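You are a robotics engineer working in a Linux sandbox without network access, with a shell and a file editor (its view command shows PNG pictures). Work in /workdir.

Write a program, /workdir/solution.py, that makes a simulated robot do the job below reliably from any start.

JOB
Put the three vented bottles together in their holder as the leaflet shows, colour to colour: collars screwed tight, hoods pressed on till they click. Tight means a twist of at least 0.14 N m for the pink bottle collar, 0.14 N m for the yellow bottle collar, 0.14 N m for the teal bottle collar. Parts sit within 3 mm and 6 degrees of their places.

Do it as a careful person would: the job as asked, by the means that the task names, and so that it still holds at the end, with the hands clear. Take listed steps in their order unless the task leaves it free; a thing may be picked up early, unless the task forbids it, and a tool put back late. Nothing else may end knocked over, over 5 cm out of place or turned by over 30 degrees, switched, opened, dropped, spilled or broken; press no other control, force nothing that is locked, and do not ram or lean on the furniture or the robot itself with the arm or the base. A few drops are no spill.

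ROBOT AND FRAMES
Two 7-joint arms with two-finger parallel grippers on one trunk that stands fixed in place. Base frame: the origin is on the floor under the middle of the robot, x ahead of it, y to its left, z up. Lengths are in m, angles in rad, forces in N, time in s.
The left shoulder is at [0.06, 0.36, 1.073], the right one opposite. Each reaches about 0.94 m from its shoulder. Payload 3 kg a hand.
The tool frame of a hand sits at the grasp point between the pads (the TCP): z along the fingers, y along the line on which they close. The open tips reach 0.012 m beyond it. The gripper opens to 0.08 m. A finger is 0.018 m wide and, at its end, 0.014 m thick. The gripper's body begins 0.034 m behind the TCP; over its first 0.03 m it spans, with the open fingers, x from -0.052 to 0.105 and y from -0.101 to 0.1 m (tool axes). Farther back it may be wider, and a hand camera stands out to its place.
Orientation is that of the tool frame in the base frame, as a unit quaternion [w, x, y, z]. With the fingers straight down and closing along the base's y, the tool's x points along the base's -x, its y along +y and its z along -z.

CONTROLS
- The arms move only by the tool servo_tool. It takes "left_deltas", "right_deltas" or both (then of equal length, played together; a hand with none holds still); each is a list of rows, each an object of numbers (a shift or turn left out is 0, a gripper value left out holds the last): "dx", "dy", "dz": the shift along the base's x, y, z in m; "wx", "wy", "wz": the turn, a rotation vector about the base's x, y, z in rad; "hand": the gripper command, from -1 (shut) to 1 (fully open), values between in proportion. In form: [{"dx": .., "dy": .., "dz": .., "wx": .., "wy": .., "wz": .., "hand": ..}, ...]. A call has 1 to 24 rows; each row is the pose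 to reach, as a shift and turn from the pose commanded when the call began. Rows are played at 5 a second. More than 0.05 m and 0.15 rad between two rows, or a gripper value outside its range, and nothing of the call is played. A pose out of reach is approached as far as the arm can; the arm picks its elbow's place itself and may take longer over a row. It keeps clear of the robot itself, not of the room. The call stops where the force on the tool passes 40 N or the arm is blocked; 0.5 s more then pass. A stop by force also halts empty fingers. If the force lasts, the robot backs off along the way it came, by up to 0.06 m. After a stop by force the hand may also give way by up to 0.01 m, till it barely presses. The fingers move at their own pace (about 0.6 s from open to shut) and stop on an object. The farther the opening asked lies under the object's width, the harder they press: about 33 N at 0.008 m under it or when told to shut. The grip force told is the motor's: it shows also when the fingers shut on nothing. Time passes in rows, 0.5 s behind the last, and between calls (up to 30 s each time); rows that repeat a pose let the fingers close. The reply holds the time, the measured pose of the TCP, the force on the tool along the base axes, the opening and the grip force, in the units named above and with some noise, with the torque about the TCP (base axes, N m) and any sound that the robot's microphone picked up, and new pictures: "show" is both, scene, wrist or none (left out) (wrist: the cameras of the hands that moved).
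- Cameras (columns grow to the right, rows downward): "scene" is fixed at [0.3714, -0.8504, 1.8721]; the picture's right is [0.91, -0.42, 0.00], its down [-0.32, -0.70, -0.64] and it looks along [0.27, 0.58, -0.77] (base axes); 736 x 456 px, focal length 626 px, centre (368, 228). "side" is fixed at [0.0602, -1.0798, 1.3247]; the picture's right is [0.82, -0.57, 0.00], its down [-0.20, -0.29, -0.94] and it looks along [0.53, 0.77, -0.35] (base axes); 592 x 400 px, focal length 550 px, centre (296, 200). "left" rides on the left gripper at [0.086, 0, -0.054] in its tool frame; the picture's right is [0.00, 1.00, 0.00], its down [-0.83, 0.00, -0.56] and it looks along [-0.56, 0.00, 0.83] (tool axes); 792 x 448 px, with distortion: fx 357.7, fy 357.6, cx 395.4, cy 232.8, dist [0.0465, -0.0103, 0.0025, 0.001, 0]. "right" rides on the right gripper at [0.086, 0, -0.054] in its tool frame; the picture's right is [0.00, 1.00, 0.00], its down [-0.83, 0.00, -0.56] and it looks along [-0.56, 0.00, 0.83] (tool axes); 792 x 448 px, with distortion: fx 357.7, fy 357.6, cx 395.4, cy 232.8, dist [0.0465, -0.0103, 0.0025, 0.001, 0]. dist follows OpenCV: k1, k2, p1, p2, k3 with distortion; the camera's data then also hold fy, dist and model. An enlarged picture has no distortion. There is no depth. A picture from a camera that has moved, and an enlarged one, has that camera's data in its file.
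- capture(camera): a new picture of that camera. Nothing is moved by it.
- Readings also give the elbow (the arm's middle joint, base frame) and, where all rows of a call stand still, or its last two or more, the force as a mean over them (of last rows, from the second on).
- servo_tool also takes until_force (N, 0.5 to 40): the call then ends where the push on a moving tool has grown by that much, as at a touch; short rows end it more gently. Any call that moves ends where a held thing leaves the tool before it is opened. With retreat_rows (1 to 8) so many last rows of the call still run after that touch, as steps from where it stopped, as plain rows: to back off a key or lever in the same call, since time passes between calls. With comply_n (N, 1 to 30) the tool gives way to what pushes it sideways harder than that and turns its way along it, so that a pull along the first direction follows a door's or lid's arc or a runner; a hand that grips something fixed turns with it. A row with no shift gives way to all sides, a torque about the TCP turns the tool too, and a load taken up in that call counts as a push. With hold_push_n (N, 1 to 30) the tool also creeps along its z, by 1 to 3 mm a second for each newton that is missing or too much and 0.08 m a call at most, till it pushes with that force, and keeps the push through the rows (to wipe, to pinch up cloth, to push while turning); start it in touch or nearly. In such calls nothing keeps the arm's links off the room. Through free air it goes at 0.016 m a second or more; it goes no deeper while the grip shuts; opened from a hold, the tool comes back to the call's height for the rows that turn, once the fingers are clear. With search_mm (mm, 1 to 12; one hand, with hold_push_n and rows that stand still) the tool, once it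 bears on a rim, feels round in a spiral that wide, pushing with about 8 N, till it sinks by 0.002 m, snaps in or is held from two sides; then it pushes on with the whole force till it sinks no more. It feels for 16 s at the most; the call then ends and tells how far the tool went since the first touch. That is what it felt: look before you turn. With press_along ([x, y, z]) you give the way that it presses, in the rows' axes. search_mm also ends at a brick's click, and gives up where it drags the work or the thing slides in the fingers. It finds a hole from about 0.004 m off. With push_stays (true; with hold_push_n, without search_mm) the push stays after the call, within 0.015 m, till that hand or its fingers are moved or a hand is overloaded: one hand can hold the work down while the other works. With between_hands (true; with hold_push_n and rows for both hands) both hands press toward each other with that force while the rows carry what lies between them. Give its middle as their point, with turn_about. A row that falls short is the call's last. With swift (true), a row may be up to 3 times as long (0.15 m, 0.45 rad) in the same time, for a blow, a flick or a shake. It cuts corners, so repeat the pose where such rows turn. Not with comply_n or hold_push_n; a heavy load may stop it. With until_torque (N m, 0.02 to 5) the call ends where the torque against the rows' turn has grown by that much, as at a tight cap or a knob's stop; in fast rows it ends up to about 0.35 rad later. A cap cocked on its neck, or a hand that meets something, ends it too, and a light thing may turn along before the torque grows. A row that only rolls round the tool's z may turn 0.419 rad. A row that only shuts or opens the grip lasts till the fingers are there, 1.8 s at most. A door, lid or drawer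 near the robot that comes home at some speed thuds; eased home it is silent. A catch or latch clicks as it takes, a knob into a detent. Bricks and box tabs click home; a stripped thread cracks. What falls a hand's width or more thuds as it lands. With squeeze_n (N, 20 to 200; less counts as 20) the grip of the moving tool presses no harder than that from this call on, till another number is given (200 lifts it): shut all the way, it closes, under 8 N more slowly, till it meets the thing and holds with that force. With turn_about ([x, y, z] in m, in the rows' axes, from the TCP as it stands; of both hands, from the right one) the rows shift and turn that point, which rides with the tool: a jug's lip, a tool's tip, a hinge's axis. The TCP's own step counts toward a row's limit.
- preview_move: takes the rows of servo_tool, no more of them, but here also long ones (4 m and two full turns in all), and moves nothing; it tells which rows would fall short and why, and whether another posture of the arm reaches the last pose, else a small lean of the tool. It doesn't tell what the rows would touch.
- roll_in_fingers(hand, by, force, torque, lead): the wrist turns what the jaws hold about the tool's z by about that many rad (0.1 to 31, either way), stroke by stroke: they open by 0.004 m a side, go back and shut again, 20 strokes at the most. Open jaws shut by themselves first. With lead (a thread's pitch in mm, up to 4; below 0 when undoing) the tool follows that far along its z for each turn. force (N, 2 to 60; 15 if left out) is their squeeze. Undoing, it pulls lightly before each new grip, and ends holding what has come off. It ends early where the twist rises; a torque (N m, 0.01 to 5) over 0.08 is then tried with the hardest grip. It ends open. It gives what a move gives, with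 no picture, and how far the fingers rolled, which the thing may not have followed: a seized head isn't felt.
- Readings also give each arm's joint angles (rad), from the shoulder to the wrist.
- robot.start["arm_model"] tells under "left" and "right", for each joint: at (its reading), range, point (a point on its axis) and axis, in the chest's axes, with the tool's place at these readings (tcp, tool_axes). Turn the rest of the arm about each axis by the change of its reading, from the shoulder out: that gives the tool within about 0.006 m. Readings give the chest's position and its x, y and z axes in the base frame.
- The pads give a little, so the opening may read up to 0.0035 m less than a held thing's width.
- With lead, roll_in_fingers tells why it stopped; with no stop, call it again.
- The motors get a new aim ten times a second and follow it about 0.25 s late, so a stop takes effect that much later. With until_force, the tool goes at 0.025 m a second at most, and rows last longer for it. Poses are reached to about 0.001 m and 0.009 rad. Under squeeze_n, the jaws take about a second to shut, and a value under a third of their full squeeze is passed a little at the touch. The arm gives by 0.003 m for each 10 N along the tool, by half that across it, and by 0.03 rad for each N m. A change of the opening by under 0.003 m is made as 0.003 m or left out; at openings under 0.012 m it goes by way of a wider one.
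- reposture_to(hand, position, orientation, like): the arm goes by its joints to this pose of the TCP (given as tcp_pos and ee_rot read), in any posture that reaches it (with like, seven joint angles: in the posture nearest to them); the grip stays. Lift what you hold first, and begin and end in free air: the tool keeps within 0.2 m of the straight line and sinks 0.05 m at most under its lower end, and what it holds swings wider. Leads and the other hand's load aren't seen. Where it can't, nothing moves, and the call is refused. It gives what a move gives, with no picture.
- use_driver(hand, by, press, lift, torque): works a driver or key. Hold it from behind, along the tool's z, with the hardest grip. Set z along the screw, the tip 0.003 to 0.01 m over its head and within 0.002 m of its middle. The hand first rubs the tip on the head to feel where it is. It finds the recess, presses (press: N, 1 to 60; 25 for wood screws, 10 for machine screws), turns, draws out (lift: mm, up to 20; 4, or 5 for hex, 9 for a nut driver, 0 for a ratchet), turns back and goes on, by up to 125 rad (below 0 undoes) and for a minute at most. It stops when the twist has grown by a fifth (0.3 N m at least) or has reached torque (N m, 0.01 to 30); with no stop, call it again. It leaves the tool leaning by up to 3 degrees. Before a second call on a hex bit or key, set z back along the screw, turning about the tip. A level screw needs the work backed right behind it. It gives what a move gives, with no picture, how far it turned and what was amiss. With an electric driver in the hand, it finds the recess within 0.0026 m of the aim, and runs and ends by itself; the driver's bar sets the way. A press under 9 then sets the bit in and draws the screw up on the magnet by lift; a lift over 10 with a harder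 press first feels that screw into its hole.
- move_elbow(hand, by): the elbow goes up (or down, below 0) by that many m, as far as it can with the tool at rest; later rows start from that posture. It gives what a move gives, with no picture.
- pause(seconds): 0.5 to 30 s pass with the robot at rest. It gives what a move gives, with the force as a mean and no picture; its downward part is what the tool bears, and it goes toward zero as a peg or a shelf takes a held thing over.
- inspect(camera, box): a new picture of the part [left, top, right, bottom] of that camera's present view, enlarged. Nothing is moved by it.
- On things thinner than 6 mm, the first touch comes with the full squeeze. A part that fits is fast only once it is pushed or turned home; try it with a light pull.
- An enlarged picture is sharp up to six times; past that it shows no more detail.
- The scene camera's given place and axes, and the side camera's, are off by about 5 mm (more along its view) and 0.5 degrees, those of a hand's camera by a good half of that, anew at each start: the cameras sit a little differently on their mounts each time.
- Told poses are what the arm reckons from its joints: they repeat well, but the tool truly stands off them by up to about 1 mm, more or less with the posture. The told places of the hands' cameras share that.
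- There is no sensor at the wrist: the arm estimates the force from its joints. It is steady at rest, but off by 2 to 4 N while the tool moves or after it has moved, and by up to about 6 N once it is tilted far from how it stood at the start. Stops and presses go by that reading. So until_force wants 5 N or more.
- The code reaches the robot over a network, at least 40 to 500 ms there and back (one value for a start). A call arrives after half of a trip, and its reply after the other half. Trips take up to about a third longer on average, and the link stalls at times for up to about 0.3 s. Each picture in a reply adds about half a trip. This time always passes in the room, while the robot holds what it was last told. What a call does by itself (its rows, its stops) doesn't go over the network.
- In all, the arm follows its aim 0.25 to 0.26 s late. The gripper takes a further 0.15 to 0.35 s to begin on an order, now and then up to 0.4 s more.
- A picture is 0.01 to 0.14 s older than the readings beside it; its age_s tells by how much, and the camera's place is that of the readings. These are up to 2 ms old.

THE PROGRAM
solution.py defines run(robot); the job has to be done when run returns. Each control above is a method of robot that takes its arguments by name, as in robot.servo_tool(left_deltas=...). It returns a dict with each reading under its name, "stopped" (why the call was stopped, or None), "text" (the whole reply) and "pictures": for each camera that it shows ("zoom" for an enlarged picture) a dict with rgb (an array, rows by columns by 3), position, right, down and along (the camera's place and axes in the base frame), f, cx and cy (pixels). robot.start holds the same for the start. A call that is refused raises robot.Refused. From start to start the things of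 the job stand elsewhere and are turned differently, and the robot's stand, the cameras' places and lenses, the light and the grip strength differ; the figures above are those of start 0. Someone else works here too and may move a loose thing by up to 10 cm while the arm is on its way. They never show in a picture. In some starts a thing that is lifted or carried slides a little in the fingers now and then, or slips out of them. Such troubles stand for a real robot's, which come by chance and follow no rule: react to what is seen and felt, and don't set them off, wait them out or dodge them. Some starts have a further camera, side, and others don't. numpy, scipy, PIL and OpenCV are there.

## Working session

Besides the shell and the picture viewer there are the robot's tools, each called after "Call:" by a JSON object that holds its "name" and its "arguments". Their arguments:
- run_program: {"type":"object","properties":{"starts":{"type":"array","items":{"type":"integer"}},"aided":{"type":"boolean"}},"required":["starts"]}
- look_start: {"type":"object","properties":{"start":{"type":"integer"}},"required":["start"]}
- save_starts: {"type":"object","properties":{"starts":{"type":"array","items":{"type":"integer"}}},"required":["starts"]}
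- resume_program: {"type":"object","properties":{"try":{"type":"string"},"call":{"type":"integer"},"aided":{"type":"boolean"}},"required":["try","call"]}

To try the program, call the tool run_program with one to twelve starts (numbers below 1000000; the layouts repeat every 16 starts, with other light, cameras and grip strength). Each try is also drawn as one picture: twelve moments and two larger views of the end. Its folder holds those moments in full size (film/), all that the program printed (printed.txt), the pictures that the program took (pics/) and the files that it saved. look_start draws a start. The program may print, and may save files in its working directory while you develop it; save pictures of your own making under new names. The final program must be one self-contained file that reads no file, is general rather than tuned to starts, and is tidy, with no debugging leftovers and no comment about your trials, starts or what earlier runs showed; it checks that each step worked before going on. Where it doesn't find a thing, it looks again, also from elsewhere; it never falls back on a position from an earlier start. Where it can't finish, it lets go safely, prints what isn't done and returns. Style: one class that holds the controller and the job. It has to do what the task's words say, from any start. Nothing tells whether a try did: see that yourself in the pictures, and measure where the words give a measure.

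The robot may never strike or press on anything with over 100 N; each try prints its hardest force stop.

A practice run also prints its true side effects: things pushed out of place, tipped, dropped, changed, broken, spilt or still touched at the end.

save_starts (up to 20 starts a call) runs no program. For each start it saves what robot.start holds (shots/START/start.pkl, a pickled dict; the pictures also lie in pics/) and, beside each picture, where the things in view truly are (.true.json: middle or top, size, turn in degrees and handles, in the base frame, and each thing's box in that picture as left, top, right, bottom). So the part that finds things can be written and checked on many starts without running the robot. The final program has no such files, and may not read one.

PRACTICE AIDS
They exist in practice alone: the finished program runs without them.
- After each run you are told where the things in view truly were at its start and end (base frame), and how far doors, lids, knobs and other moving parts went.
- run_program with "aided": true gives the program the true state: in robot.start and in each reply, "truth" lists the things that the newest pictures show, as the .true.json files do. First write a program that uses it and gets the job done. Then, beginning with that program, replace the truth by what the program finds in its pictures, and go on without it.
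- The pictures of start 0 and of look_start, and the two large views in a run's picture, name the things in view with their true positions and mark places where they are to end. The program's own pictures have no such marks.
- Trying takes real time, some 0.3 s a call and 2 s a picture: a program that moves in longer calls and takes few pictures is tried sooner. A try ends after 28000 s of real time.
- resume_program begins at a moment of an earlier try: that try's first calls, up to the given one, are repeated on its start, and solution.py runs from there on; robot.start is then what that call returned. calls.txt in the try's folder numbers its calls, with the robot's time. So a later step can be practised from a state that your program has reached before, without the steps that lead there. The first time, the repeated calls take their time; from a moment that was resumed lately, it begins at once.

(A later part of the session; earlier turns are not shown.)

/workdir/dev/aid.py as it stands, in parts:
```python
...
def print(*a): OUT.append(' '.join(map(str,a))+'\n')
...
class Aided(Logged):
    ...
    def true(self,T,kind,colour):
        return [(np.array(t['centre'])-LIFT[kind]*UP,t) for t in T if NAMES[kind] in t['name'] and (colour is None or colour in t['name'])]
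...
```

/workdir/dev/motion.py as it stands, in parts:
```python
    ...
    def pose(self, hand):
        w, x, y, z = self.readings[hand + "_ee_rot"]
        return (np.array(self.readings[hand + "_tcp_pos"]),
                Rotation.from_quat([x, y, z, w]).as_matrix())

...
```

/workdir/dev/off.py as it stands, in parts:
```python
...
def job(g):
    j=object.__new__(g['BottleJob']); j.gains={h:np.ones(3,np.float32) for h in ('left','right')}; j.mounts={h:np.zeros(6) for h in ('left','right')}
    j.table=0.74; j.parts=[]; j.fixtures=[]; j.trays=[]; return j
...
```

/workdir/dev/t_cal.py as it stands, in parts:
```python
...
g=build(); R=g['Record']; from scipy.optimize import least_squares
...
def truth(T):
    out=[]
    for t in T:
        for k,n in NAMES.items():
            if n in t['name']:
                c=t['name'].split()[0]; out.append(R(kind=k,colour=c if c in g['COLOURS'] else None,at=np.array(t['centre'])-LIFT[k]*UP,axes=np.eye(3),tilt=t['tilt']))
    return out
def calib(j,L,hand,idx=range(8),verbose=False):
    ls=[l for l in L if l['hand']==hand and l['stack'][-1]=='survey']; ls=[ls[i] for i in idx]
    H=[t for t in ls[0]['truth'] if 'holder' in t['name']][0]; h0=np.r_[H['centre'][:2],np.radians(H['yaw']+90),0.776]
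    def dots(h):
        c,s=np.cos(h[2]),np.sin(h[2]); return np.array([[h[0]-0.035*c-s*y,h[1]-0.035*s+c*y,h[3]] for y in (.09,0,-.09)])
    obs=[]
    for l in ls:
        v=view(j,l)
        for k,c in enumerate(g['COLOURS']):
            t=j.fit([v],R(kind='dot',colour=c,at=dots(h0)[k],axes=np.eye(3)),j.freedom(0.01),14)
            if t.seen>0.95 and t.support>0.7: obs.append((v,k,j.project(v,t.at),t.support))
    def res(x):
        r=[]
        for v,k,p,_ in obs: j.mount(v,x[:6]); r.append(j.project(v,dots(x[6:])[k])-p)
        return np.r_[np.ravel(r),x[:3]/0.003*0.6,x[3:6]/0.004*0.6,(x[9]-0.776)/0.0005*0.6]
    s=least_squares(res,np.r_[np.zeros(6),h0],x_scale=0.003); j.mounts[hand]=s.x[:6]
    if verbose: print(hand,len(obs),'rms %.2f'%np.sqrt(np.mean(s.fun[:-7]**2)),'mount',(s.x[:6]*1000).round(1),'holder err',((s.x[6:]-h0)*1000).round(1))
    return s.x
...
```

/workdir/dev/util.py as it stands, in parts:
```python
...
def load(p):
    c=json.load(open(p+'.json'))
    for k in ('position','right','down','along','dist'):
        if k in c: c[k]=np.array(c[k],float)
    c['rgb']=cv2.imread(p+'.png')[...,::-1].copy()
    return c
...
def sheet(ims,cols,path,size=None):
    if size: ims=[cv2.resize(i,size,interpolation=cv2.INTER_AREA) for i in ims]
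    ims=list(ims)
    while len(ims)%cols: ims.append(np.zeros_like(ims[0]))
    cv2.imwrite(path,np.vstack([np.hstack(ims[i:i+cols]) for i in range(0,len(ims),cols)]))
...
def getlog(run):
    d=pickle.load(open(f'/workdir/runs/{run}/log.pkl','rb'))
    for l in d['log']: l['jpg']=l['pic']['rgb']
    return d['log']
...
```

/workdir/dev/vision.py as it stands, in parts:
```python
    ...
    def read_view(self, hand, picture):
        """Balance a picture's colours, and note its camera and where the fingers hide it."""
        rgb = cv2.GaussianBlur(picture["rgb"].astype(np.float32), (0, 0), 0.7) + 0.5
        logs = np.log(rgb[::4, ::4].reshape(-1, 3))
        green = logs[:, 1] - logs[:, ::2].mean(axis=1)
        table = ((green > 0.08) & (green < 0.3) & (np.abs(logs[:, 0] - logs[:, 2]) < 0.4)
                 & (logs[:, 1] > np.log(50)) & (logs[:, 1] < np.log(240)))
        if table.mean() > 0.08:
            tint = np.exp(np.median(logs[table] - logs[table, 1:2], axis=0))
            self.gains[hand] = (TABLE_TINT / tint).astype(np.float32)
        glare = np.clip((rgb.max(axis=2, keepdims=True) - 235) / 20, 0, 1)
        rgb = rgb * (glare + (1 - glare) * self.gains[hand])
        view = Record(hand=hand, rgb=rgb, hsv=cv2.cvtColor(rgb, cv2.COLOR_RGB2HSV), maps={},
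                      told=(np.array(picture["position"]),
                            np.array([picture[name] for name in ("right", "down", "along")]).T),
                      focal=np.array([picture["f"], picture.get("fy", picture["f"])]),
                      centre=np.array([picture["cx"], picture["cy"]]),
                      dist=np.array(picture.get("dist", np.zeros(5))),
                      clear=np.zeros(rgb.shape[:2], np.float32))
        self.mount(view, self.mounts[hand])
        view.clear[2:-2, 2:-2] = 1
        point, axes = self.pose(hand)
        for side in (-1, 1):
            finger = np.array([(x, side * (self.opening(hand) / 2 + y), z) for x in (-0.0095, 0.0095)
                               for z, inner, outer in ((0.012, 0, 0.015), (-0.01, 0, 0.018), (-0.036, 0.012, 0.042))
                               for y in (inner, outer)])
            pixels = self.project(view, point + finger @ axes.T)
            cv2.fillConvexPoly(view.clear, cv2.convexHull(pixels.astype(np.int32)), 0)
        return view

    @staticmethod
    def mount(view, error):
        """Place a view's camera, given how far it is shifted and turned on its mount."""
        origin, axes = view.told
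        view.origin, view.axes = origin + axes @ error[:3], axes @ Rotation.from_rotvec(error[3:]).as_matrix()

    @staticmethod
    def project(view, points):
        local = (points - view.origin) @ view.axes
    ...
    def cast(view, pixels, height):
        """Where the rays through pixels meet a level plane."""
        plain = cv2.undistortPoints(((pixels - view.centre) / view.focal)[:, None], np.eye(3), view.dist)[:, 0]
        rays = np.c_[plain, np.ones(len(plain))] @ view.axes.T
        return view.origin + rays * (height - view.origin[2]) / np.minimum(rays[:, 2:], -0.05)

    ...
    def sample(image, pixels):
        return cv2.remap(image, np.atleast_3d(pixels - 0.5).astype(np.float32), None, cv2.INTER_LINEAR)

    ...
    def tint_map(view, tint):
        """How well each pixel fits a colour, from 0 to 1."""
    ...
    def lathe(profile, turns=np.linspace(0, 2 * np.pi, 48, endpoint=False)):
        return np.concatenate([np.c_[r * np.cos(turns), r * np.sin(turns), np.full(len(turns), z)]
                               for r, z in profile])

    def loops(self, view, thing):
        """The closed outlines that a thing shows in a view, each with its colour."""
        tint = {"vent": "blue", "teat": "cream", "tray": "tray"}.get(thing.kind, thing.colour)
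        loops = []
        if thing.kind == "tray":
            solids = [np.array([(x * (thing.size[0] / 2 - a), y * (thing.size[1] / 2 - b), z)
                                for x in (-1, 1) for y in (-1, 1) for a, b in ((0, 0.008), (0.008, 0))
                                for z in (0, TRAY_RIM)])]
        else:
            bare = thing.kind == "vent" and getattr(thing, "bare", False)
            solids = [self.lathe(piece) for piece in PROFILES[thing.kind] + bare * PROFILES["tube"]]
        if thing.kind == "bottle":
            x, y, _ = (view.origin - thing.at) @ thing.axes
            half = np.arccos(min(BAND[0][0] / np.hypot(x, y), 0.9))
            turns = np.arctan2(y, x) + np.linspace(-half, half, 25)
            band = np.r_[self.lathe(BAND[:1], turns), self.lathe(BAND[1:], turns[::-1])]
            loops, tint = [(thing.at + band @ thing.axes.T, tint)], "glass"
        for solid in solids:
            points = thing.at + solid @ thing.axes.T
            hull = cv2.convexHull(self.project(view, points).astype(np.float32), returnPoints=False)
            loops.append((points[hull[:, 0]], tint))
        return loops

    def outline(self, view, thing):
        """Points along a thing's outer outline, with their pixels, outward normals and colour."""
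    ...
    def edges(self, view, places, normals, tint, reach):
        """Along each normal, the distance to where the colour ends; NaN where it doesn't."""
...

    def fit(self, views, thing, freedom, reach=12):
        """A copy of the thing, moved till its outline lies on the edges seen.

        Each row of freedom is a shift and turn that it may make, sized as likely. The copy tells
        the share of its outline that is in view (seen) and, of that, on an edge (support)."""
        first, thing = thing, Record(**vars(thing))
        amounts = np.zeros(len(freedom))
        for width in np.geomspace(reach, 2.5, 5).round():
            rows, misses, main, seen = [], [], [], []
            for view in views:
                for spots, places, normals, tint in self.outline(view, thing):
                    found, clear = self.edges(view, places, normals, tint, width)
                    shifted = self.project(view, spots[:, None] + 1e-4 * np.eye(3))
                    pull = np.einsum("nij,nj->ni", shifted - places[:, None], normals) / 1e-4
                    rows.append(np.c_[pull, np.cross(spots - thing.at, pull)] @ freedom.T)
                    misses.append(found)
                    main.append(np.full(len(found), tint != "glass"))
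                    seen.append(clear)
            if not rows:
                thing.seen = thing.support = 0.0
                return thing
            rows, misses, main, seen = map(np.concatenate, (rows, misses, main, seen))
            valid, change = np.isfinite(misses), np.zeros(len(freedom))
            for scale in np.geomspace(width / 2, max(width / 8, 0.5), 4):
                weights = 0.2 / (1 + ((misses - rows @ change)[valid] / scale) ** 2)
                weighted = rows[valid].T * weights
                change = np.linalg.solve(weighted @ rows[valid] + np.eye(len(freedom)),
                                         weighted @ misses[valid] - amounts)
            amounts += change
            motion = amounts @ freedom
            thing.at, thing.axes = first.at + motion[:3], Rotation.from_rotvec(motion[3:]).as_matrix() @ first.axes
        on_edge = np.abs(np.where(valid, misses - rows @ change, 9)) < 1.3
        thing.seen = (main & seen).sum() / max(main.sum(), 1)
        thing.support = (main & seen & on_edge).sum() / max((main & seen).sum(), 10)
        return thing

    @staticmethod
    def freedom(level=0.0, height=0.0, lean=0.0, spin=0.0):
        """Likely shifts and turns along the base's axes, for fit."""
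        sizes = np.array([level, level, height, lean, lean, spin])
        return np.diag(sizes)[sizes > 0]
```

View /tmp/v/a.png

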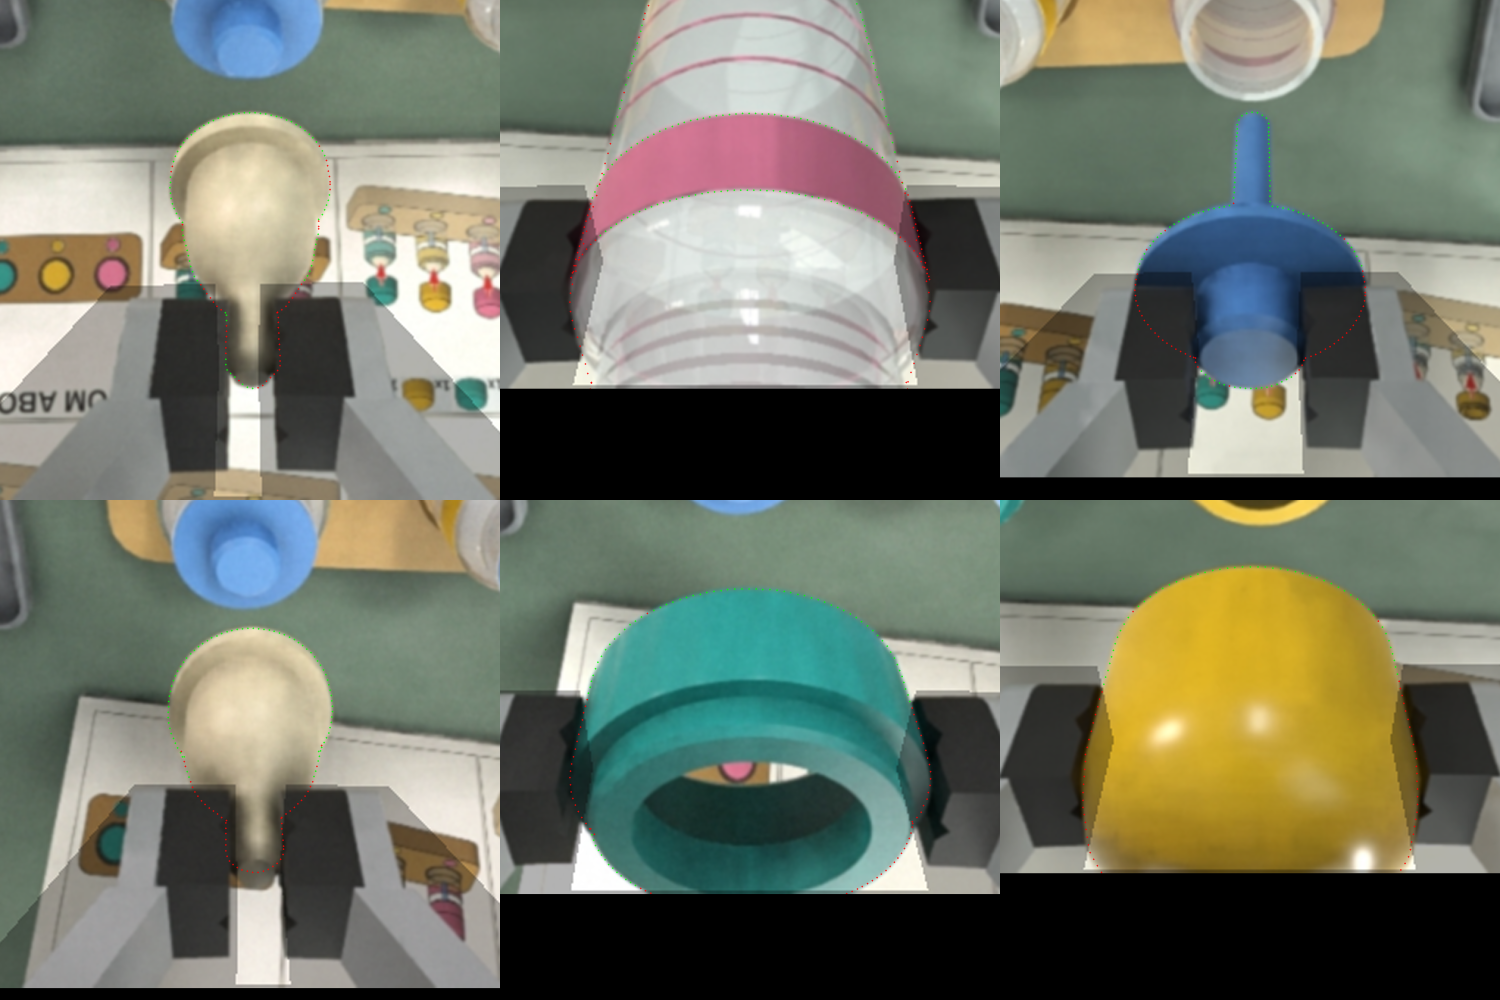

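```bash
cd /workdir/dev; python3 - <<'EOF'
s=open('vision.py').read()
a=s.index('    def fit(self')
s=s[:a]+'''    def fit(self, views, thing, freedom, reach=12):
        """A copy of the thing, moved till its outline lies on the edges seen.

        Each row of freedom is a shift, a turn and a squash between the jaws that it may undergo,
        sized as likely. The copy tells how much of its outline is in view (seen) and how much
        of that lies on an edge (support)."""
        first, thing = thing, Record(**vars(thing))
        jaw = views[0].tool[1][:, 1]
        amounts = np.zeros(len(freedom))
        thing.seen = thing.support = 0.0
        for width in np.geomspace(reach, 2.5, 5).round():
            rows, misses, main, seen = [], [], [], []
            for view in views:
                for spots, places, normals, tint in self.outline(view, thing):
                    found, clear = self.edges(view, places, normals, tint, width)
                    shifted = self.project(view, spots[:, None] + 1e-4 * np.eye(3))
                    pull, arms = np.einsum("nij,nj->ni", shifted - places[:, None], normals) / 1e-4, spots - thing.at
                    rows.append(np.c_[pull, np.cross(arms, pull), (pull @ jaw) * (arms @ jaw)] @ freedom.T)
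                    misses.append(found)
                    main.append(np.full(len(found), tint != "glass"))
                    seen.append(clear)
            if not rows:
                return thing
            rows, misses, main, seen = map(np.concatenate, (rows, misses, main, seen))
            valid, change = np.isfinite(misses), np.zeros(len(freedom))
            for scale in np.geomspace(width / 2, max(width / 8, 0.5), 4):
                weighted = rows[valid].T * 0.2 / (1 + ((misses - rows @ change)[valid] / scale) ** 2)
                change = np.linalg.solve(weighted @ rows[valid] + np.eye(len(freedom)),
                                         weighted @ misses[valid] - amounts)
            amounts += change
            motion = amounts @ freedom
            thing.at = first.at + motion[:3]
            thing.axes = ((np.eye(3) + motion[6] * np.outer(jaw, jaw))
                          @ Rotation.from_rotvec(motion[3:6]).as_matrix() @ first.axes)
        on_edge = np.abs(np.where(valid, misses - rows @ change, 9)) < 1.3
        thing.seen = (main & seen).sum() / max(main.sum(), 1)
        thing.support = (main & seen & on_edge).sum() / max((main & seen).sum(), 10)
        return thing

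    @staticmethod
    def freedom(level=0.0, height=0.0, lean=0.0, spin=0.0, squash=0.0):
        """The likely shifts and turns along the base's axes, as rows for fit."""
        sizes = np.array([level, level, height, lean, lean, spin, squash])
        return np.diag(sizes)[sizes > 0]

    @staticmethod
    def thing(kind, colour, at, axes=np.eye(3)):
        return Record(kind=kind, colour=colour, at=np.array(at, float), axes=axes, well=None, bare=False)

    def blobs(self, view, tint):
        """Middle and area, in pixels, of each patch of a colour."""
        mask = (self.tint_map(view, tint) * view.clear > 0.5).astype(np.uint8)
        mask = cv2.morphologyEx(mask, cv2.MORPH_OPEN, np.ones((3, 3), np.uint8))
        mask = cv2.morphologyEx(mask, cv2.MORPH_CLOSE, np.ones((3, 3), np.uint8))
        moments = [cv2.moments(contour) for contour in
                   cv2.findContours(mask, cv2.RETR_EXTERNAL, cv2.CHAIN_APPROX_SIMPLE)[0]]
        return [(np.array([m["m10"], m["m01"]]) / m["m00"] + 0.5, m["m00"]) for m in moments if m["m00"] > 60]

    def lay_on(self, view, thing, middle):
        """Slide a thing level till its coloured patch is centred on a pixel; returns its area."""
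        height = thing.at[2] + 0.02
        thing.at[:2] = self.cast(view, middle[None], height)[0, :2]
        for _ in range(3):
            loops = [self.project(view, points) for points, tint in self.loops(view, thing) if tint != "glass"]
            moments = max((cv2.moments(loop.astype(np.float32)) for loop in loops), key=lambda m: m["m00"])
            centre = np.array([moments["m10"], moments["m01"]]) / max(moments["m00"], 1e-6)
            there, here = self.cast(view, np.array([middle, centre]), height)
            thing.at += there - here
        return moments["m00"]

    def is_hollow(self, view, thing):
        """Whether a collar's dark bore shows in the top of a thing."""
        rim = thing.at + self.lathe([(0.0185, 0.0205)]) @ thing.axes.T
        bore = thing.at + self.lathe([(0.009, 0.0205)]) @ thing.axes.T
        light = [self.sample(view.hsv, self.project(view, points)[None])[0, :, 2] for points in (rim, bore)]
        return np.percentile(light[1], 20) < 0.6 * np.median(light[0])

    def sightings(self, view, models):
        """For each patch of the models' colour, the model that explains it, if any does."""
        found = []
        for middle, area in self.blobs(view, self.tint_of(models[0])):
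            fits = []
            for model in models:
                guess = Record(**{**vars(model), "at": model.at.copy()})
                if not 0.3 < area / max(self.lay_on(view, guess, middle), 1) < 2.2:
                    continue
                if np.linalg.norm(guess.at - view.origin) > 0.65:
                    continue
                guess = self.fit([view], guess, self.freedom(0.015, 0.0015), 10)
                if guess.kind in ("collar", "hood") and self.is_hollow(view, guess) != (guess.kind == "collar"):
                    guess.support *= 0.6
                fits.append(guess)
            best = max(fits, key=lambda guess: guess.support, default=None)
            if best and best.support > 0.55 and best.seen > 0.55:
                found.append(best)
        return found

'''
s=s.replace('''        view = Record(hand=hand, rgb=rgb,''','''        view = Record(hand=hand, tool=self.pose(hand), rgb=rgb,''')
s=s.replace('''        point, axes = self.pose(hand)
        for side''','''        point, axes = view.tool
        for side''')
s=s.replace('''    def loops(self, view, thing):
        """The closed outlines that a thing shows in a view, each with its colour."""
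        tint = {"vent": "blue", "teat": "cream", "tray": "tray"}.get(thing.kind, thing.colour)
        loops = []
''','''    @staticmethod
    def tint_of(thing):
        return {"vent": "blue", "teat": "cream", "tray": "tray"}.get(thing.kind, thing.colour)

    def loops(self, view, thing):
        """The closed outlines that a thing shows in a view, each with its colour."""
        tint, loops = self.tint_of(thing), []
''')
s=s.replace('''            bare = thing.kind == "vent" and getattr(thing, "bare", False)
            solids = [self.lathe(piece) for piece in PROFILES[thing.kind] + bare * PROFILES["tube"]]''','''            tube = PROFILES["tube"] if thing.kind == "vent" and thing.bare else []
            solids = [self.lathe(piece) for piece in PROFILES[thing.kind] + tube]''')
open('vision.py','w').write(s)
s=open('t_cal.py').read()
s=s.replace("axes=np.eye(3),tilt=t['tilt'])","axes=np.eye(3),tilt=t['tilt'],bare=False)").replace("at=dots(h0)[k],axes=np.eye(3))","at=dots(h0)[k],axes=np.eye(3),bare=False)")
open('t_cal.py','w').write(s)
EOF
cat > t_find.py <<'EOF'
from t_cal import *
from collections import Counter
def models(j):
    T=j.thing
    M=[[T(k,c,(0,0,z)) for k,z in (('dot',.776),('bottle',.744),('collar',.744),('hood',.744))] for c in g['COLOURS']]
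    return M+[[T('vent',None,(0,0,.797))],[T('teat',None,(0,0,.744))]]
C=Counter(); sup={}
def test(j,v,TT,tag):
    P=truth(TT); H=[t for t in TT if 'holder' in t['name']]
    if H:
        h=H[0]; a=np.radians(h['yaw']+90)
        P+=[R(kind='dot',colour=c,at=np.array([h['centre'][0]-.035-y*a,h['centre'][1]+y-.035*a,.776]),axes=np.eye(3),bare=False) for c,y in zip(g['COLOURS'],(.09,0,-.09))]
    S=[s for m in models(j) for s in j.sightings(v,m)]; hit=set()
    for s in S:
        m=[i for i,p in enumerate(P) if p.kind==s.kind and p.colour==s.colour and np.linalg.norm(p.at-s.at)<0.012]
        if m: hit.add(m[0]); C[s.kind,'ok']+=1; sup.setdefault(s.kind,[]).append(s.support)
        else: C[s.kind,'false']+=1; print(tag,'FALSE',s.kind,s.colour,s.at.round(3),round(s.support,2),round(s.seen,2),H and H[0]['centre'][:2])
    for i,p in enumerate(P):
        if i not in hit:
            f=j.fit([v],p,j.freedom(0.005),8)
            if f.seen>0.9: C[p.kind,'miss']+=1; miss.append(f"{tag}:{p.colour or ''}{p.kind}:{f.support:.2f}")
miss=[]; t0=time.time(); n=0
for s in range(16):
    d=pickle.load(open(f'/workdir/shots/{s}/start.pkl','rb')); j=job(g)
    for h in ('left','right'):
        TT=json.load(open(f'/workdir/shots/{s}/pics/000_{h}.true.json'))['things']
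        w,x,y,z=d[h+'_ee_rot']; j.pose=lambda _:(np.array(d[h+'_tcp_pos']),g['Rotation'].from_quat([x,y,z,w]).as_matrix()); j.opening=lambda _:0.08
        test(j,j.read_view(h,d['pictures'][h]),TT,f'{s}{h[0]}'); n+=1
for run in ('009_start1','010_start12','010_start2','010_start3','010_start5','010_start10','010_start13'):
    L=getlog(run); j=job(g)
    for i in (0,1,8,9): test(j,view(j,L[i]),L[i]['truth'],f'{run[9:]}/{i}'); n+=1
print(sorted(C.items())); print(' '.join(miss)); print({k:np.percentile(v,[5,50]).round(2).tolist() for k,v in sup.items()},(time.time()-t0)/n)
EOF
python3 t_find.py
```

```text
0l FALSE vent None [ 0.852 -0.194  0.797] 0.93 0.81 [0.782, 0.043]
2l FALSE dot pink [1.113 0.206 0.776] 0.64 1.0 [0.746, 0.085]
2l FALSE dot pink [1.012 0.274 0.776] 0.85 1.0 [0.746, 0.085]
2l FALSE dot pink [1.018 0.161 0.776] 0.67 1.0 [0.746, 0.085]
2l FALSE dot yellow [1.013 0.13  0.776] 0.77 1.0 [0.746, 0.085]
2l FALSE dot yellow [1.024 0.013 0.776] 0.69 1.0 [0.746, 0.085]
2l FALSE dot teal [1.114 0.276 0.776] 0.64 1.0 [0.746, 0.085]
2l FALSE dot teal [1.006 0.099 0.776] 0.77 1.0 [0.746, 0.085]
2l FALSE dot teal [ 1.016 -0.017  0.776] 0.69 1.0 [0.746, 0.085]
2r FALSE dot teal [ 0.998 -0.084  0.776] 0.58 1.0 [0.746, 0.085]
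5l FALSE dot pink [0.885 0.146 0.776] 1.0 1.0 [0.57, 0.043]
5l FALSE dot pink [0.818 0.11  0.776] 0.93 1.0 [0.57, 0.043]
5l FALSE dot pink [0.813 0.225 0.776] 0.8 1.0 [0.57, 0.043]
5l FALSE dot pink [ 0.795 -0.107  0.776] 0.59 1.0 [0.57, 0.043]
5l FALSE dot yellow [0.887 0.049 0.776] 0.64 1.0 [0.57, 0.043]
5l FALSE dot yellow [0.813 0.079 0.776] 1.0 1.0 [0.57, 0.043]
5l FALSE dot teal [0.885 0.216 0.776] 1.0 1.0 [0.57, 0.043]
5l FALSE dot teal [0.81  0.049 0.776] 0.94 1.0 [0.57, 0.043]
5l FALSE dot teal [ 0.799 -0.168  0.776] 0.65 1.0 [0.57, 0.043]
6l FALSE dot pink [1.014 0.117 0.776] 0.67 1.0 [0.677, 0.007]
6l FALSE dot pink [ 1.005 -0.008  0.776] 0.6 0.75 [0.677, 0.007]
6l FALSE dot pink [0.931 0.201 0.776] 1.0 1.0 [0.677, 0.007]
6l FALSE dot pink [0.933 0.089 0.776] 0.79 1.0 [0.677, 0.007]
6l FALSE dot yellow [1.016 0.151 0.776] 0.67 1.0 [0.677, 0.007]
6l FALSE dot yellow [1.006 0.024 0.776] 0.58 1.0 [0.677, 0.007]
6l FALSE dot yellow [0.928 0.058 0.776] 0.71 1.0 [0.677, 0.007]
6l FALSE dot teal [1.018 0.185 0.776] 0.67 1.0 [0.677, 0.007]
6l FALSE dot teal [1.007 0.058 0.776] 0.58 1.0 [0.677, 0.007]
6l FALSE dot teal [0.923 0.029 0.776] 0.64 1.0 [0.677, 0.007]
7l FALSE dot pink [0.997 0.16  0.776] 0.58 1.0 [0.641, 0.043]
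7l FALSE dot pink [0.899 0.231 0.776] 0.86 1.0 [0.641, 0.043]
7l FALSE dot yellow [0.9   0.085 0.776] 0.71 1.0 [0.641, 0.043]
7l FALSE dot teal [1.    0.097 0.776] 0.67 1.0 [0.641, 0.043]
7l FALSE dot teal [0.895 0.054 0.776] 0.71 1.0 [0.641, 0.043]
7l FALSE dot teal [ 0.891 -0.056  0.776] 0.67 0.86 [0.641, 0.043]
7l FALSE dot teal [ 0.875 -0.163  0.776] 0.67 1.0 [0.641, 0.043]
7r FALSE dot yellow [ 0.879 -0.09   0.776] 0.75 1.0 [0.641, 0.043]
7r FALSE dot teal [ 0.878 -0.121  0.776] 1.0 1.0 [0.641, 0.043]
8l FALSE dot pink [1.05  0.237 0.776] 0.67 1.0 [0.747, 0.144]
8l FALSE dot pink [1.042 0.357 0.776] 0.75 1.0 [0.747, 0.144]
8l FALSE dot yellow [1.042 0.205 0.776] 0.75 1.0 [0.747, 0.144]
8l FALSE dot teal [1.033 0.174 0.776] 0.58 1.0 [0.747, 0.144]
9l FALSE dot pink [0.929 0.221 0.776] 0.73 1.0 [0.641, 0.043]
9l FALSE dot yellow [0.92  0.188 0.776] 0.73 1.0 [0.641, 0.043]
9l FALSE dot teal [0.911 0.156 0.776] 0.67 1.0 [0.641, 0.043]
9r FALSE dot yellow [ 0.88  -0.089  0.776] 0.64 0.85 [0.641, 0.043]
10l FALSE dot pink [1.068 0.163 0.776] 0.73 1.0 [0.782, -0.028]
11l FALSE dot yellow [0.931 0.183 0.776] 0.75 1.0 [0.641, 0.113]
11l FALSE dot teal [0.918 0.265 0.776] 0.77 1.0 [0.641, 0.113]
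11r FALSE dot yellow [ 0.867 -0.009  0.776] 0.73 0.92 [0.641, 0.113]
11r FALSE teat None [ 0.534 -0.261  0.744] 0.55 1.0 [0.641, 0.113]
12l FALSE dot pink [1.008 0.159 0.776] 0.67 1.0 [0.711, 0.042]
12l FALSE dot yellow [0.998 0.128 0.776] 0.67 1.0 [0.711, 0.042]
12l FALSE dot teal [0.988 0.097 0.776] 0.67 1.0 [0.711, 0.042]
13l FALSE dot pink [1.035 0.264 0.776] 0.67 1.0 [0.747, 0.078]
13l FALSE dot yellow [1.043 0.111 0.776] 0.58 1.0 [0.747, 0.078]
13l FALSE dot teal [1.021 0.196 0.776] 0.75 1.0 [0.747, 0.078]
14l FALSE dot pink [1.02  0.197 0.776] 0.75 1.0 [0.747, 0.007]
15l FALSE dot pink [0.921 0.017 0.776] 0.67 1.0 [0.641, 0.043]
15l FALSE dot pink [0.903 0.134 0.776] 0.67 1.0 [0.641, 0.043]
15l FALSE dot pink [0.894 0.248 0.776] 0.67 1.0 [0.641, 0.043]
15l FALSE dot yellow [0.9   0.102 0.776] 0.67 1.0 [0.641, 0.043]
15l FALSE dot yellow [ 0.915 -0.013  0.776] 0.67 1.0 [0.641, 0.043]
15l FALSE dot teal [0.894 0.072 0.776] 0.67 1.0 [0.641, 0.043]
12/1 FALSE dot pink [0.995 0.165 0.776] 0.58 1.0 [0.711, 0.042]
12/1 FALSE dot pink [0.985 0.053 0.776] 0.58 1.0 [0.711, 0.042]
12/1 FALSE dot pink [ 0.945 -0.049  0.776] 0.69 1.0 [0.711, 0.042]
12/1 FALSE dot yellow [0.995 0.135 0.776] 0.67 1.0 [0.711, 0.042]
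12/1 FALSE dot yellow [0.993 0.021 0.776] 0.67 1.0 [0.711, 0.042]
12/1 FALSE dot yellow [ 0.942 -0.08   0.776] 0.69 1.0 [0.711, 0.042]
12/1 FALSE dot teal [0.984 0.104 0.776] 0.67 1.0 [0.711, 0.042]
12/9 FALSE dot pink [ 0.942 -0.031  0.776] 0.69 1.0 [0.711, 0.042]
12/9 FALSE dot teal [ 0.933 -0.094  0.776] 0.77 1.0 [0.711, 0.042]
2/9 FALSE dot pink [ 0.994 -0.036  0.776] 0.67 1.0 [0.746, 0.085]
2/9 FALSE dot yellow [ 0.993 -0.067  0.776] 0.67 1.0 [0.746, 0.085]
2/9 FALSE dot teal [ 0.993 -0.098  0.776] 0.67 1.0 [0.746, 0.085]
3/1 FALSE dot pink [0.992 0.09  0.776] 0.67 1.0 [0.711, 0.113]
3/1 FALSE dot pink [ 0.962 -0.016  0.776] 0.58 1.0 [0.711, 0.113]
3/1 FALSE dot yellow [0.995 0.173 0.776] 0.67 1.0 [0.711, 0.113]
3/1 FALSE dot yellow [ 0.961 -0.049  0.776] 0.75 1.0 [0.711, 0.113]
3/1 FALSE dot teal [0.988 0.141 0.776] 0.67 1.0 [0.711, 0.113]
3/1 FALSE dot teal [ 0.96  -0.081  0.776] 0.83 1.0 [0.711, 0.113]
3/9 FALSE dot pink [ 0.956 -0.002  0.776] 0.67 1.0 [0.711, 0.113]
3/9 FALSE dot yellow [ 0.955 -0.034  0.776] 0.67 1.0 [0.711, 0.113]
3/9 FALSE dot teal [ 0.955 -0.066  0.776] 0.75 1.0 [0.711, 0.113]
5/0 FALSE dot pink [0.916 0.124 0.776] 0.67 1.0 [0.57, 0.043]
5/0 FALSE dot pink [0.829 0.215 0.776] 0.92 1.0 [0.57, 0.043]
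5/0 FALSE dot pink [ 0.809 -0.107  0.776] 0.6 0.57 [0.57, 0.043]
5/0 FALSE dot teal [0.917 0.192 0.776] 0.75 1.0 [0.57, 0.043]
5/1 FALSE dot pink [0.903 0.167 0.776] 0.85 1.0 [0.57, 0.043]
5/1 FALSE dot pink [0.838 0.003 0.776] 0.64 1.0 [0.57, 0.043]
5/1 FALSE dot pink [0.826 0.12  0.776] 0.86 1.0 [0.57, 0.043]
5/1 FALSE dot pink [0.823 0.233 0.776] 0.93 1.0 [0.57, 0.043]
5/1 FALSE dot teal [0.902 0.235 0.776] 0.92 1.0 [0.57, 0.043]
5/1 FALSE dot teal [0.907 0.105 0.776] 0.69 1.0 [0.57, 0.043]
5/1 FALSE dot teal [0.818 0.057 0.776] 0.86 1.0 [0.57, 0.043]
5/8 FALSE dot yellow [ 0.805 -0.102  0.776] 0.57 1.0 [0.57, 0.043]
5/8 FALSE dot teal [ 0.805 -0.134  0.776] 1.0 1.0 [0.57, 0.043]
5/8 FALSE teat None [ 0.457 -0.337  0.744] 0.62 1.0 [0.57, 0.043]
5/9 FALSE dot pink [ 0.801 -0.081  0.776] 0.67 1.0 [0.57, 0.043]
5/9 FALSE dot yellow [0.83  0.001 0.776] 0.64 1.0 [0.57, 0.043]
5/9 FALSE dot yellow [ 0.801 -0.113  0.776] 0.67 1.0 [0.57, 0.043]
5/9 FALSE dot teal [ 0.801 -0.143  0.776] 1.0 1.0 [0.57, 0.043]
13/9 FALSE dot pink [ 0.992 -0.051  0.776] 0.67 1.0 [0.747, 0.078]
13/9 FALSE dot yellow [ 0.994 -0.082  0.776] 0.67 1.0 [0.747, 0.078]
13/9 FALSE dot teal [ 0.994 -0.114  0.776] 0.83 1.0 [0.747, 0.078]
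[(('bottle', 'miss'), 8), (('bottle', 'ok'), 85), (('collar', 'miss'), 9), (('collar', 'ok'), 97), (('dot', 'false'), 103), (('dot', 'miss'), 2), (('dot', 'ok'), 153), (('hood', 'miss'), 1), (('hood', 'ok'), 81), (('teat', 'false'), 2), (('teat', 'miss'), 50), (('teat', 'ok'), 82), (('vent', 'false'), 1), (('vent', 'miss'), 11), (('vent', 'ok'), 132)]
0l:teat:0.00 0r:teat:0.54 0r:teat:0.50 0r:teat:0.34 0r:pinkcollar:0.50 0r:yellowcollar:0.33 0r:pinkdot:1.00 1l:teat:0.00 1l:teat:0.00 2l:teat:0.31 3l:teat:0.00 3l:teat:0.00 4l:teat:0.46 4l:teat:0.30 4l:teat:0.19 4l:pinkcollar:1.00 5l:yellowbottle:0.48 6r:vent:0.40 7l:teat:0.13 11l:vent:0.47 11l:teat:0.00 11r:teat:0.32 11r:teat:0.45 12l:teat:0.33 13l:vent:0.48 13l:teat:0.00 13r:vent:0.11 13r:teat:0.48 13r:vent:0.29 13r:teat:0.36 13r:yellowcollar:0.32 15l:teat:0.45 15l:teat:0.40 1/0:teat:0.15 1/0:teat:0.00 1/0:teat:0.00 1/0:pinkcollar:0.94 1/1:teat:0.23 1/1:teat:0.22 1/8:pinkdot:1.00 1/9:yellowbottle:0.82 12/0:vent:0.97 12/0:teat:0.16 12/1:teat:0.51 12/1:teat:0.43 12/1:teat:0.34 12/1:pinkcollar:0.93 2/0:teat:0.00 2/0:teat:0.07 2/1:teat:0.32 2/1:teat:0.23 2/1:teat:0.51 2/1:pinkcollar:1.00 2/9:yellowbottle:0.78 3/0:teat:0.00 3/0:teat:0.02 3/1:teat:0.40 3/1:teat:0.60 5/0:pinkbottle:0.56 5/0:yellowbottle:0.51 5/0:tealbottle:0.00 5/1:teat:0.56 5/1:teat:0.58 10/1:teat:0.50 10/1:teat:0.49 10/1:teat:0.51 10/8:yellowbottle:0.85 10/9:pinkhood:0.63 13/0:vent:0.00 13/0:vent:0.19 13/0:teat:0.00 13/0:vent:1.00 13/0:teat:0.00 13/1:vent:0.00 13/1:teat:0.09 13/1:vent:0.25 13/1:teat:0.02 13/1:teat:0.44 13/1:pinkcollar:0.94 13/1:yellowcollar:0.78 13/9:yellowbottle:0.78
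{'bottle': [0.65, 0.74], 'dot': [0.98, 1.0], 'hood': [0.76, 1.0], 'vent': [0.94, 1.0], 'collar': [0.72, 0.91], 'teat': [0.63, 0.93]} 0.3421725114186605
```

```bash
cd /workdir/dev; cat > t_v.py <<'EOF'
from t_cal import *
ims=[]
for s,h in ((0,'right'),(11,'right'),(13,'right')):
    d=pickle.load(open(f'/workdir/shots/{s}/start.pkl','rb')); j=job(g)
    w,x,y,z=d[h+'_ee_rot']; j.pose=lambda _:(np.array(d[h+'_tcp_pos']),g['Rotation'].from_quat([x,y,z,w]).as_matrix()); j.opening=lambda _:0.08
    v=j.read_view(h,d['pictures'][h]); P=truth(json.load(open(f'/workdir/shots/{s}/pics/000_{h}.true.json'))['things'])
    c=j.project(v,np.mean([p.at for p in P if p.kind=='teat'],0)).astype(int); sl=np.s_[max(c[1]-105,0):max(c[1]-105,0)+230,c[0]-115:c[0]+145]
    a=np.clip(v.rgb[...,::-1],0,255).astype(np.uint8)[sl]
    m=(255*np.dstack([j.tint_map(v,'blue'),j.tint_map(v,'cream'),j.tint_map(v,'yellow')])).astype(np.uint8)[sl]
    ims.append(cv2.resize(np.vstack([a,m]),None,fx=2,fy=2,interpolation=cv2.INTER_CUBIC))
sheet(ims,3,'/tmp/v/a.png')
EOF
python3 t_v.py
```

```text
(no output)
```

View /tmp/v/a.png

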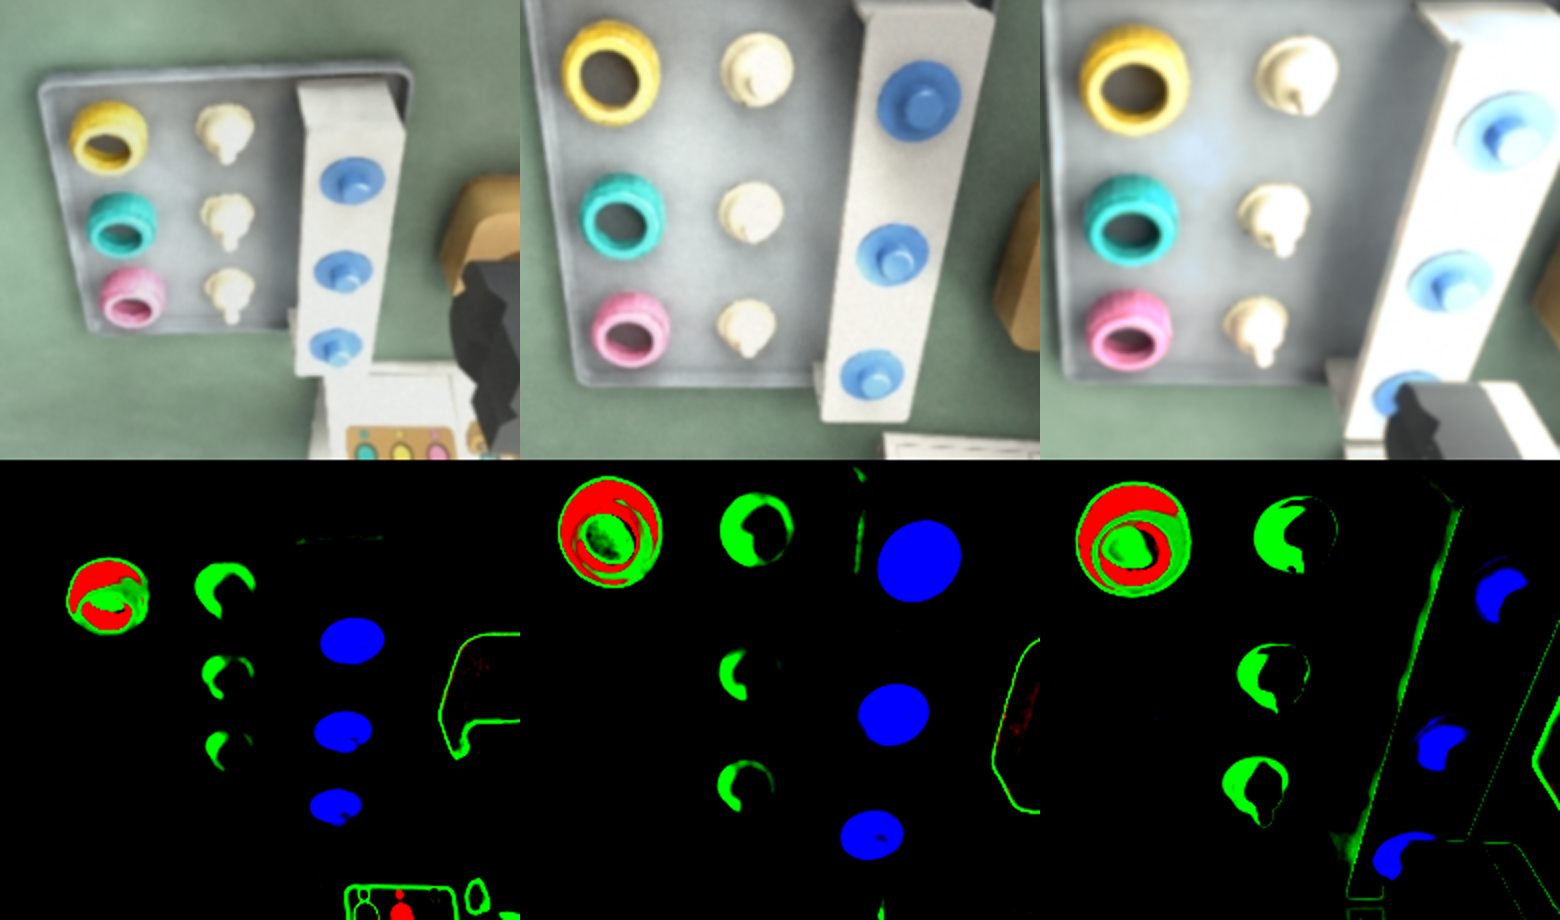

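```bash
cd /workdir; cat > /tmp/v/t.py <<'EOF'
exec(open('dev/colstat2.py').read().split("out=np.full")[0])
edges=[0,150,180,200,215,225,235,242,248,252,300]
for n in ('teat','rack','tray','wood','yellow','yellowdot','blue','pinkdot'):
    v=np.concatenate(S[n]); hsv=cv2.cvtColor((v[None,:,:3]).astype(np.float32),cv2.COLOR_RGB2HSV)[0]
    print(n,' | '.join(f"{a}: "+('-' if m.sum()<15 else '%d/%d/%d h%d'%(*(100*np.percentile(hsv[m,1],[15,50,85])),np.median(hsv[m,0]))) for a,b in zip(edges,edges[1:]) for m in [(hsv[:,2]>=a)&(hsv[:,2]<b)]))
EOF
python3 /tmp/v/t.py; python3 - <<'EOF'
import pickle,numpy as np
print([(s,int(np.percentile(pickle.load(open(f'/workdir/shots/{s}/start.pkl','rb'))['pictures']['right']['rgb'].min(2),99.8))) for s in range(16)])
EOF
```

```text
teat 0: 21/24/27 h41 | 150: 21/24/27 h40 | 180: 21/24/26 h41 | 200: 20/23/25 h41 | 215: 17/22/25 h41 | 225: 19/22/24 h40 | 235: 15/20/23 h41 | 242: 3/19/22 h42 | 248: 3/14/20 h46 | 252: 0/4/16 h52
rack 0: 4/33/60 h42 | 150: 2/4/15 h62 | 180: 3/5/8 h54 | 200: 4/5/7 h57 | 215: 3/5/7 h56 | 225: 3/4/5 h51 | 235: 3/4/5 h55 | 242: 1/3/5 h65 | 248: 1/2/3 h134 | 252: 0/0/2 h75
tray 0: 1/3/6 h198 | 150: 1/2/4 h188 | 180: 2/3/4 h192 | 200: 2/3/4 h176 | 215: 2/3/6 h192 | 225: 2/3/8 h192 | 235: 10/11/23 h202 | 242: 12/13/22 h205 | 248: 14/15/21 h205 | 252: 15/17/19 h48
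wood 0: 46/51/54 h36 | 150: 47/51/53 h36 | 180: 46/49/52 h36 | 200: 46/48/51 h36 | 215: 45/47/48 h36 | 225: 43/45/47 h36 | 235: 44/47/47 h35 | 242: 46/46/47 h35 | 248: - | 252: 0/0/2 h62
yellow 0: 13/74/80 h44 | 150: 52/76/81 h45 | 180: 49/72/80 h44 | 200: 47/72/80 h44 | 215: 45/72/79 h44 | 225: 59/67/76 h45 | 235: 53/63/76 h45 | 242: 43/64/76 h44 | 248: - | 252: 1/65/72 h46
yellowdot 0: 16/60/74 h40 | 150: 54/71/77 h44 | 180: 65/72/78 h44 | 200: 65/75/78 h44 | 215: 66/76/79 h45 | 225: 64/69/77 h45 | 235: 64/69/76 h45 | 242: 64/76/77 h46 | 248: 64/72/78 h46 | 252: 56/66/69 h46
blue 0: 17/60/64 h214 | 150: 54/58/61 h213 | 180: 50/55/59 h212 | 200: 46/53/58 h211 | 215: 44/53/56 h211 | 225: 42/49/55 h211 | 235: 28/47/54 h210 | 242: 37/46/53 h208 | 248: 33/45/52 h207 | 252: 21/38/48 h201
pinkdot 0: 4/33/46 h118 | 150: 34/42/46 h338 | 180: 38/42/44 h339 | 200: 37/41/43 h340 | 215: 36/40/42 h340 | 225: 36/39/41 h340 | 235: 36/39/42 h340 | 242: 35/38/41 h341 | 248: 34/36/39 h340 | 252: 29/35/37 h342
[(0, 239), (1, 255), (2, 255), (3, 243), (4, 255), (5, 223), (6, 255), (7, 250), (8, 229), (9, 255), (10, 223), (11, 247), (12, 236), (13, 255), (14, 255), (15, 255)]
```

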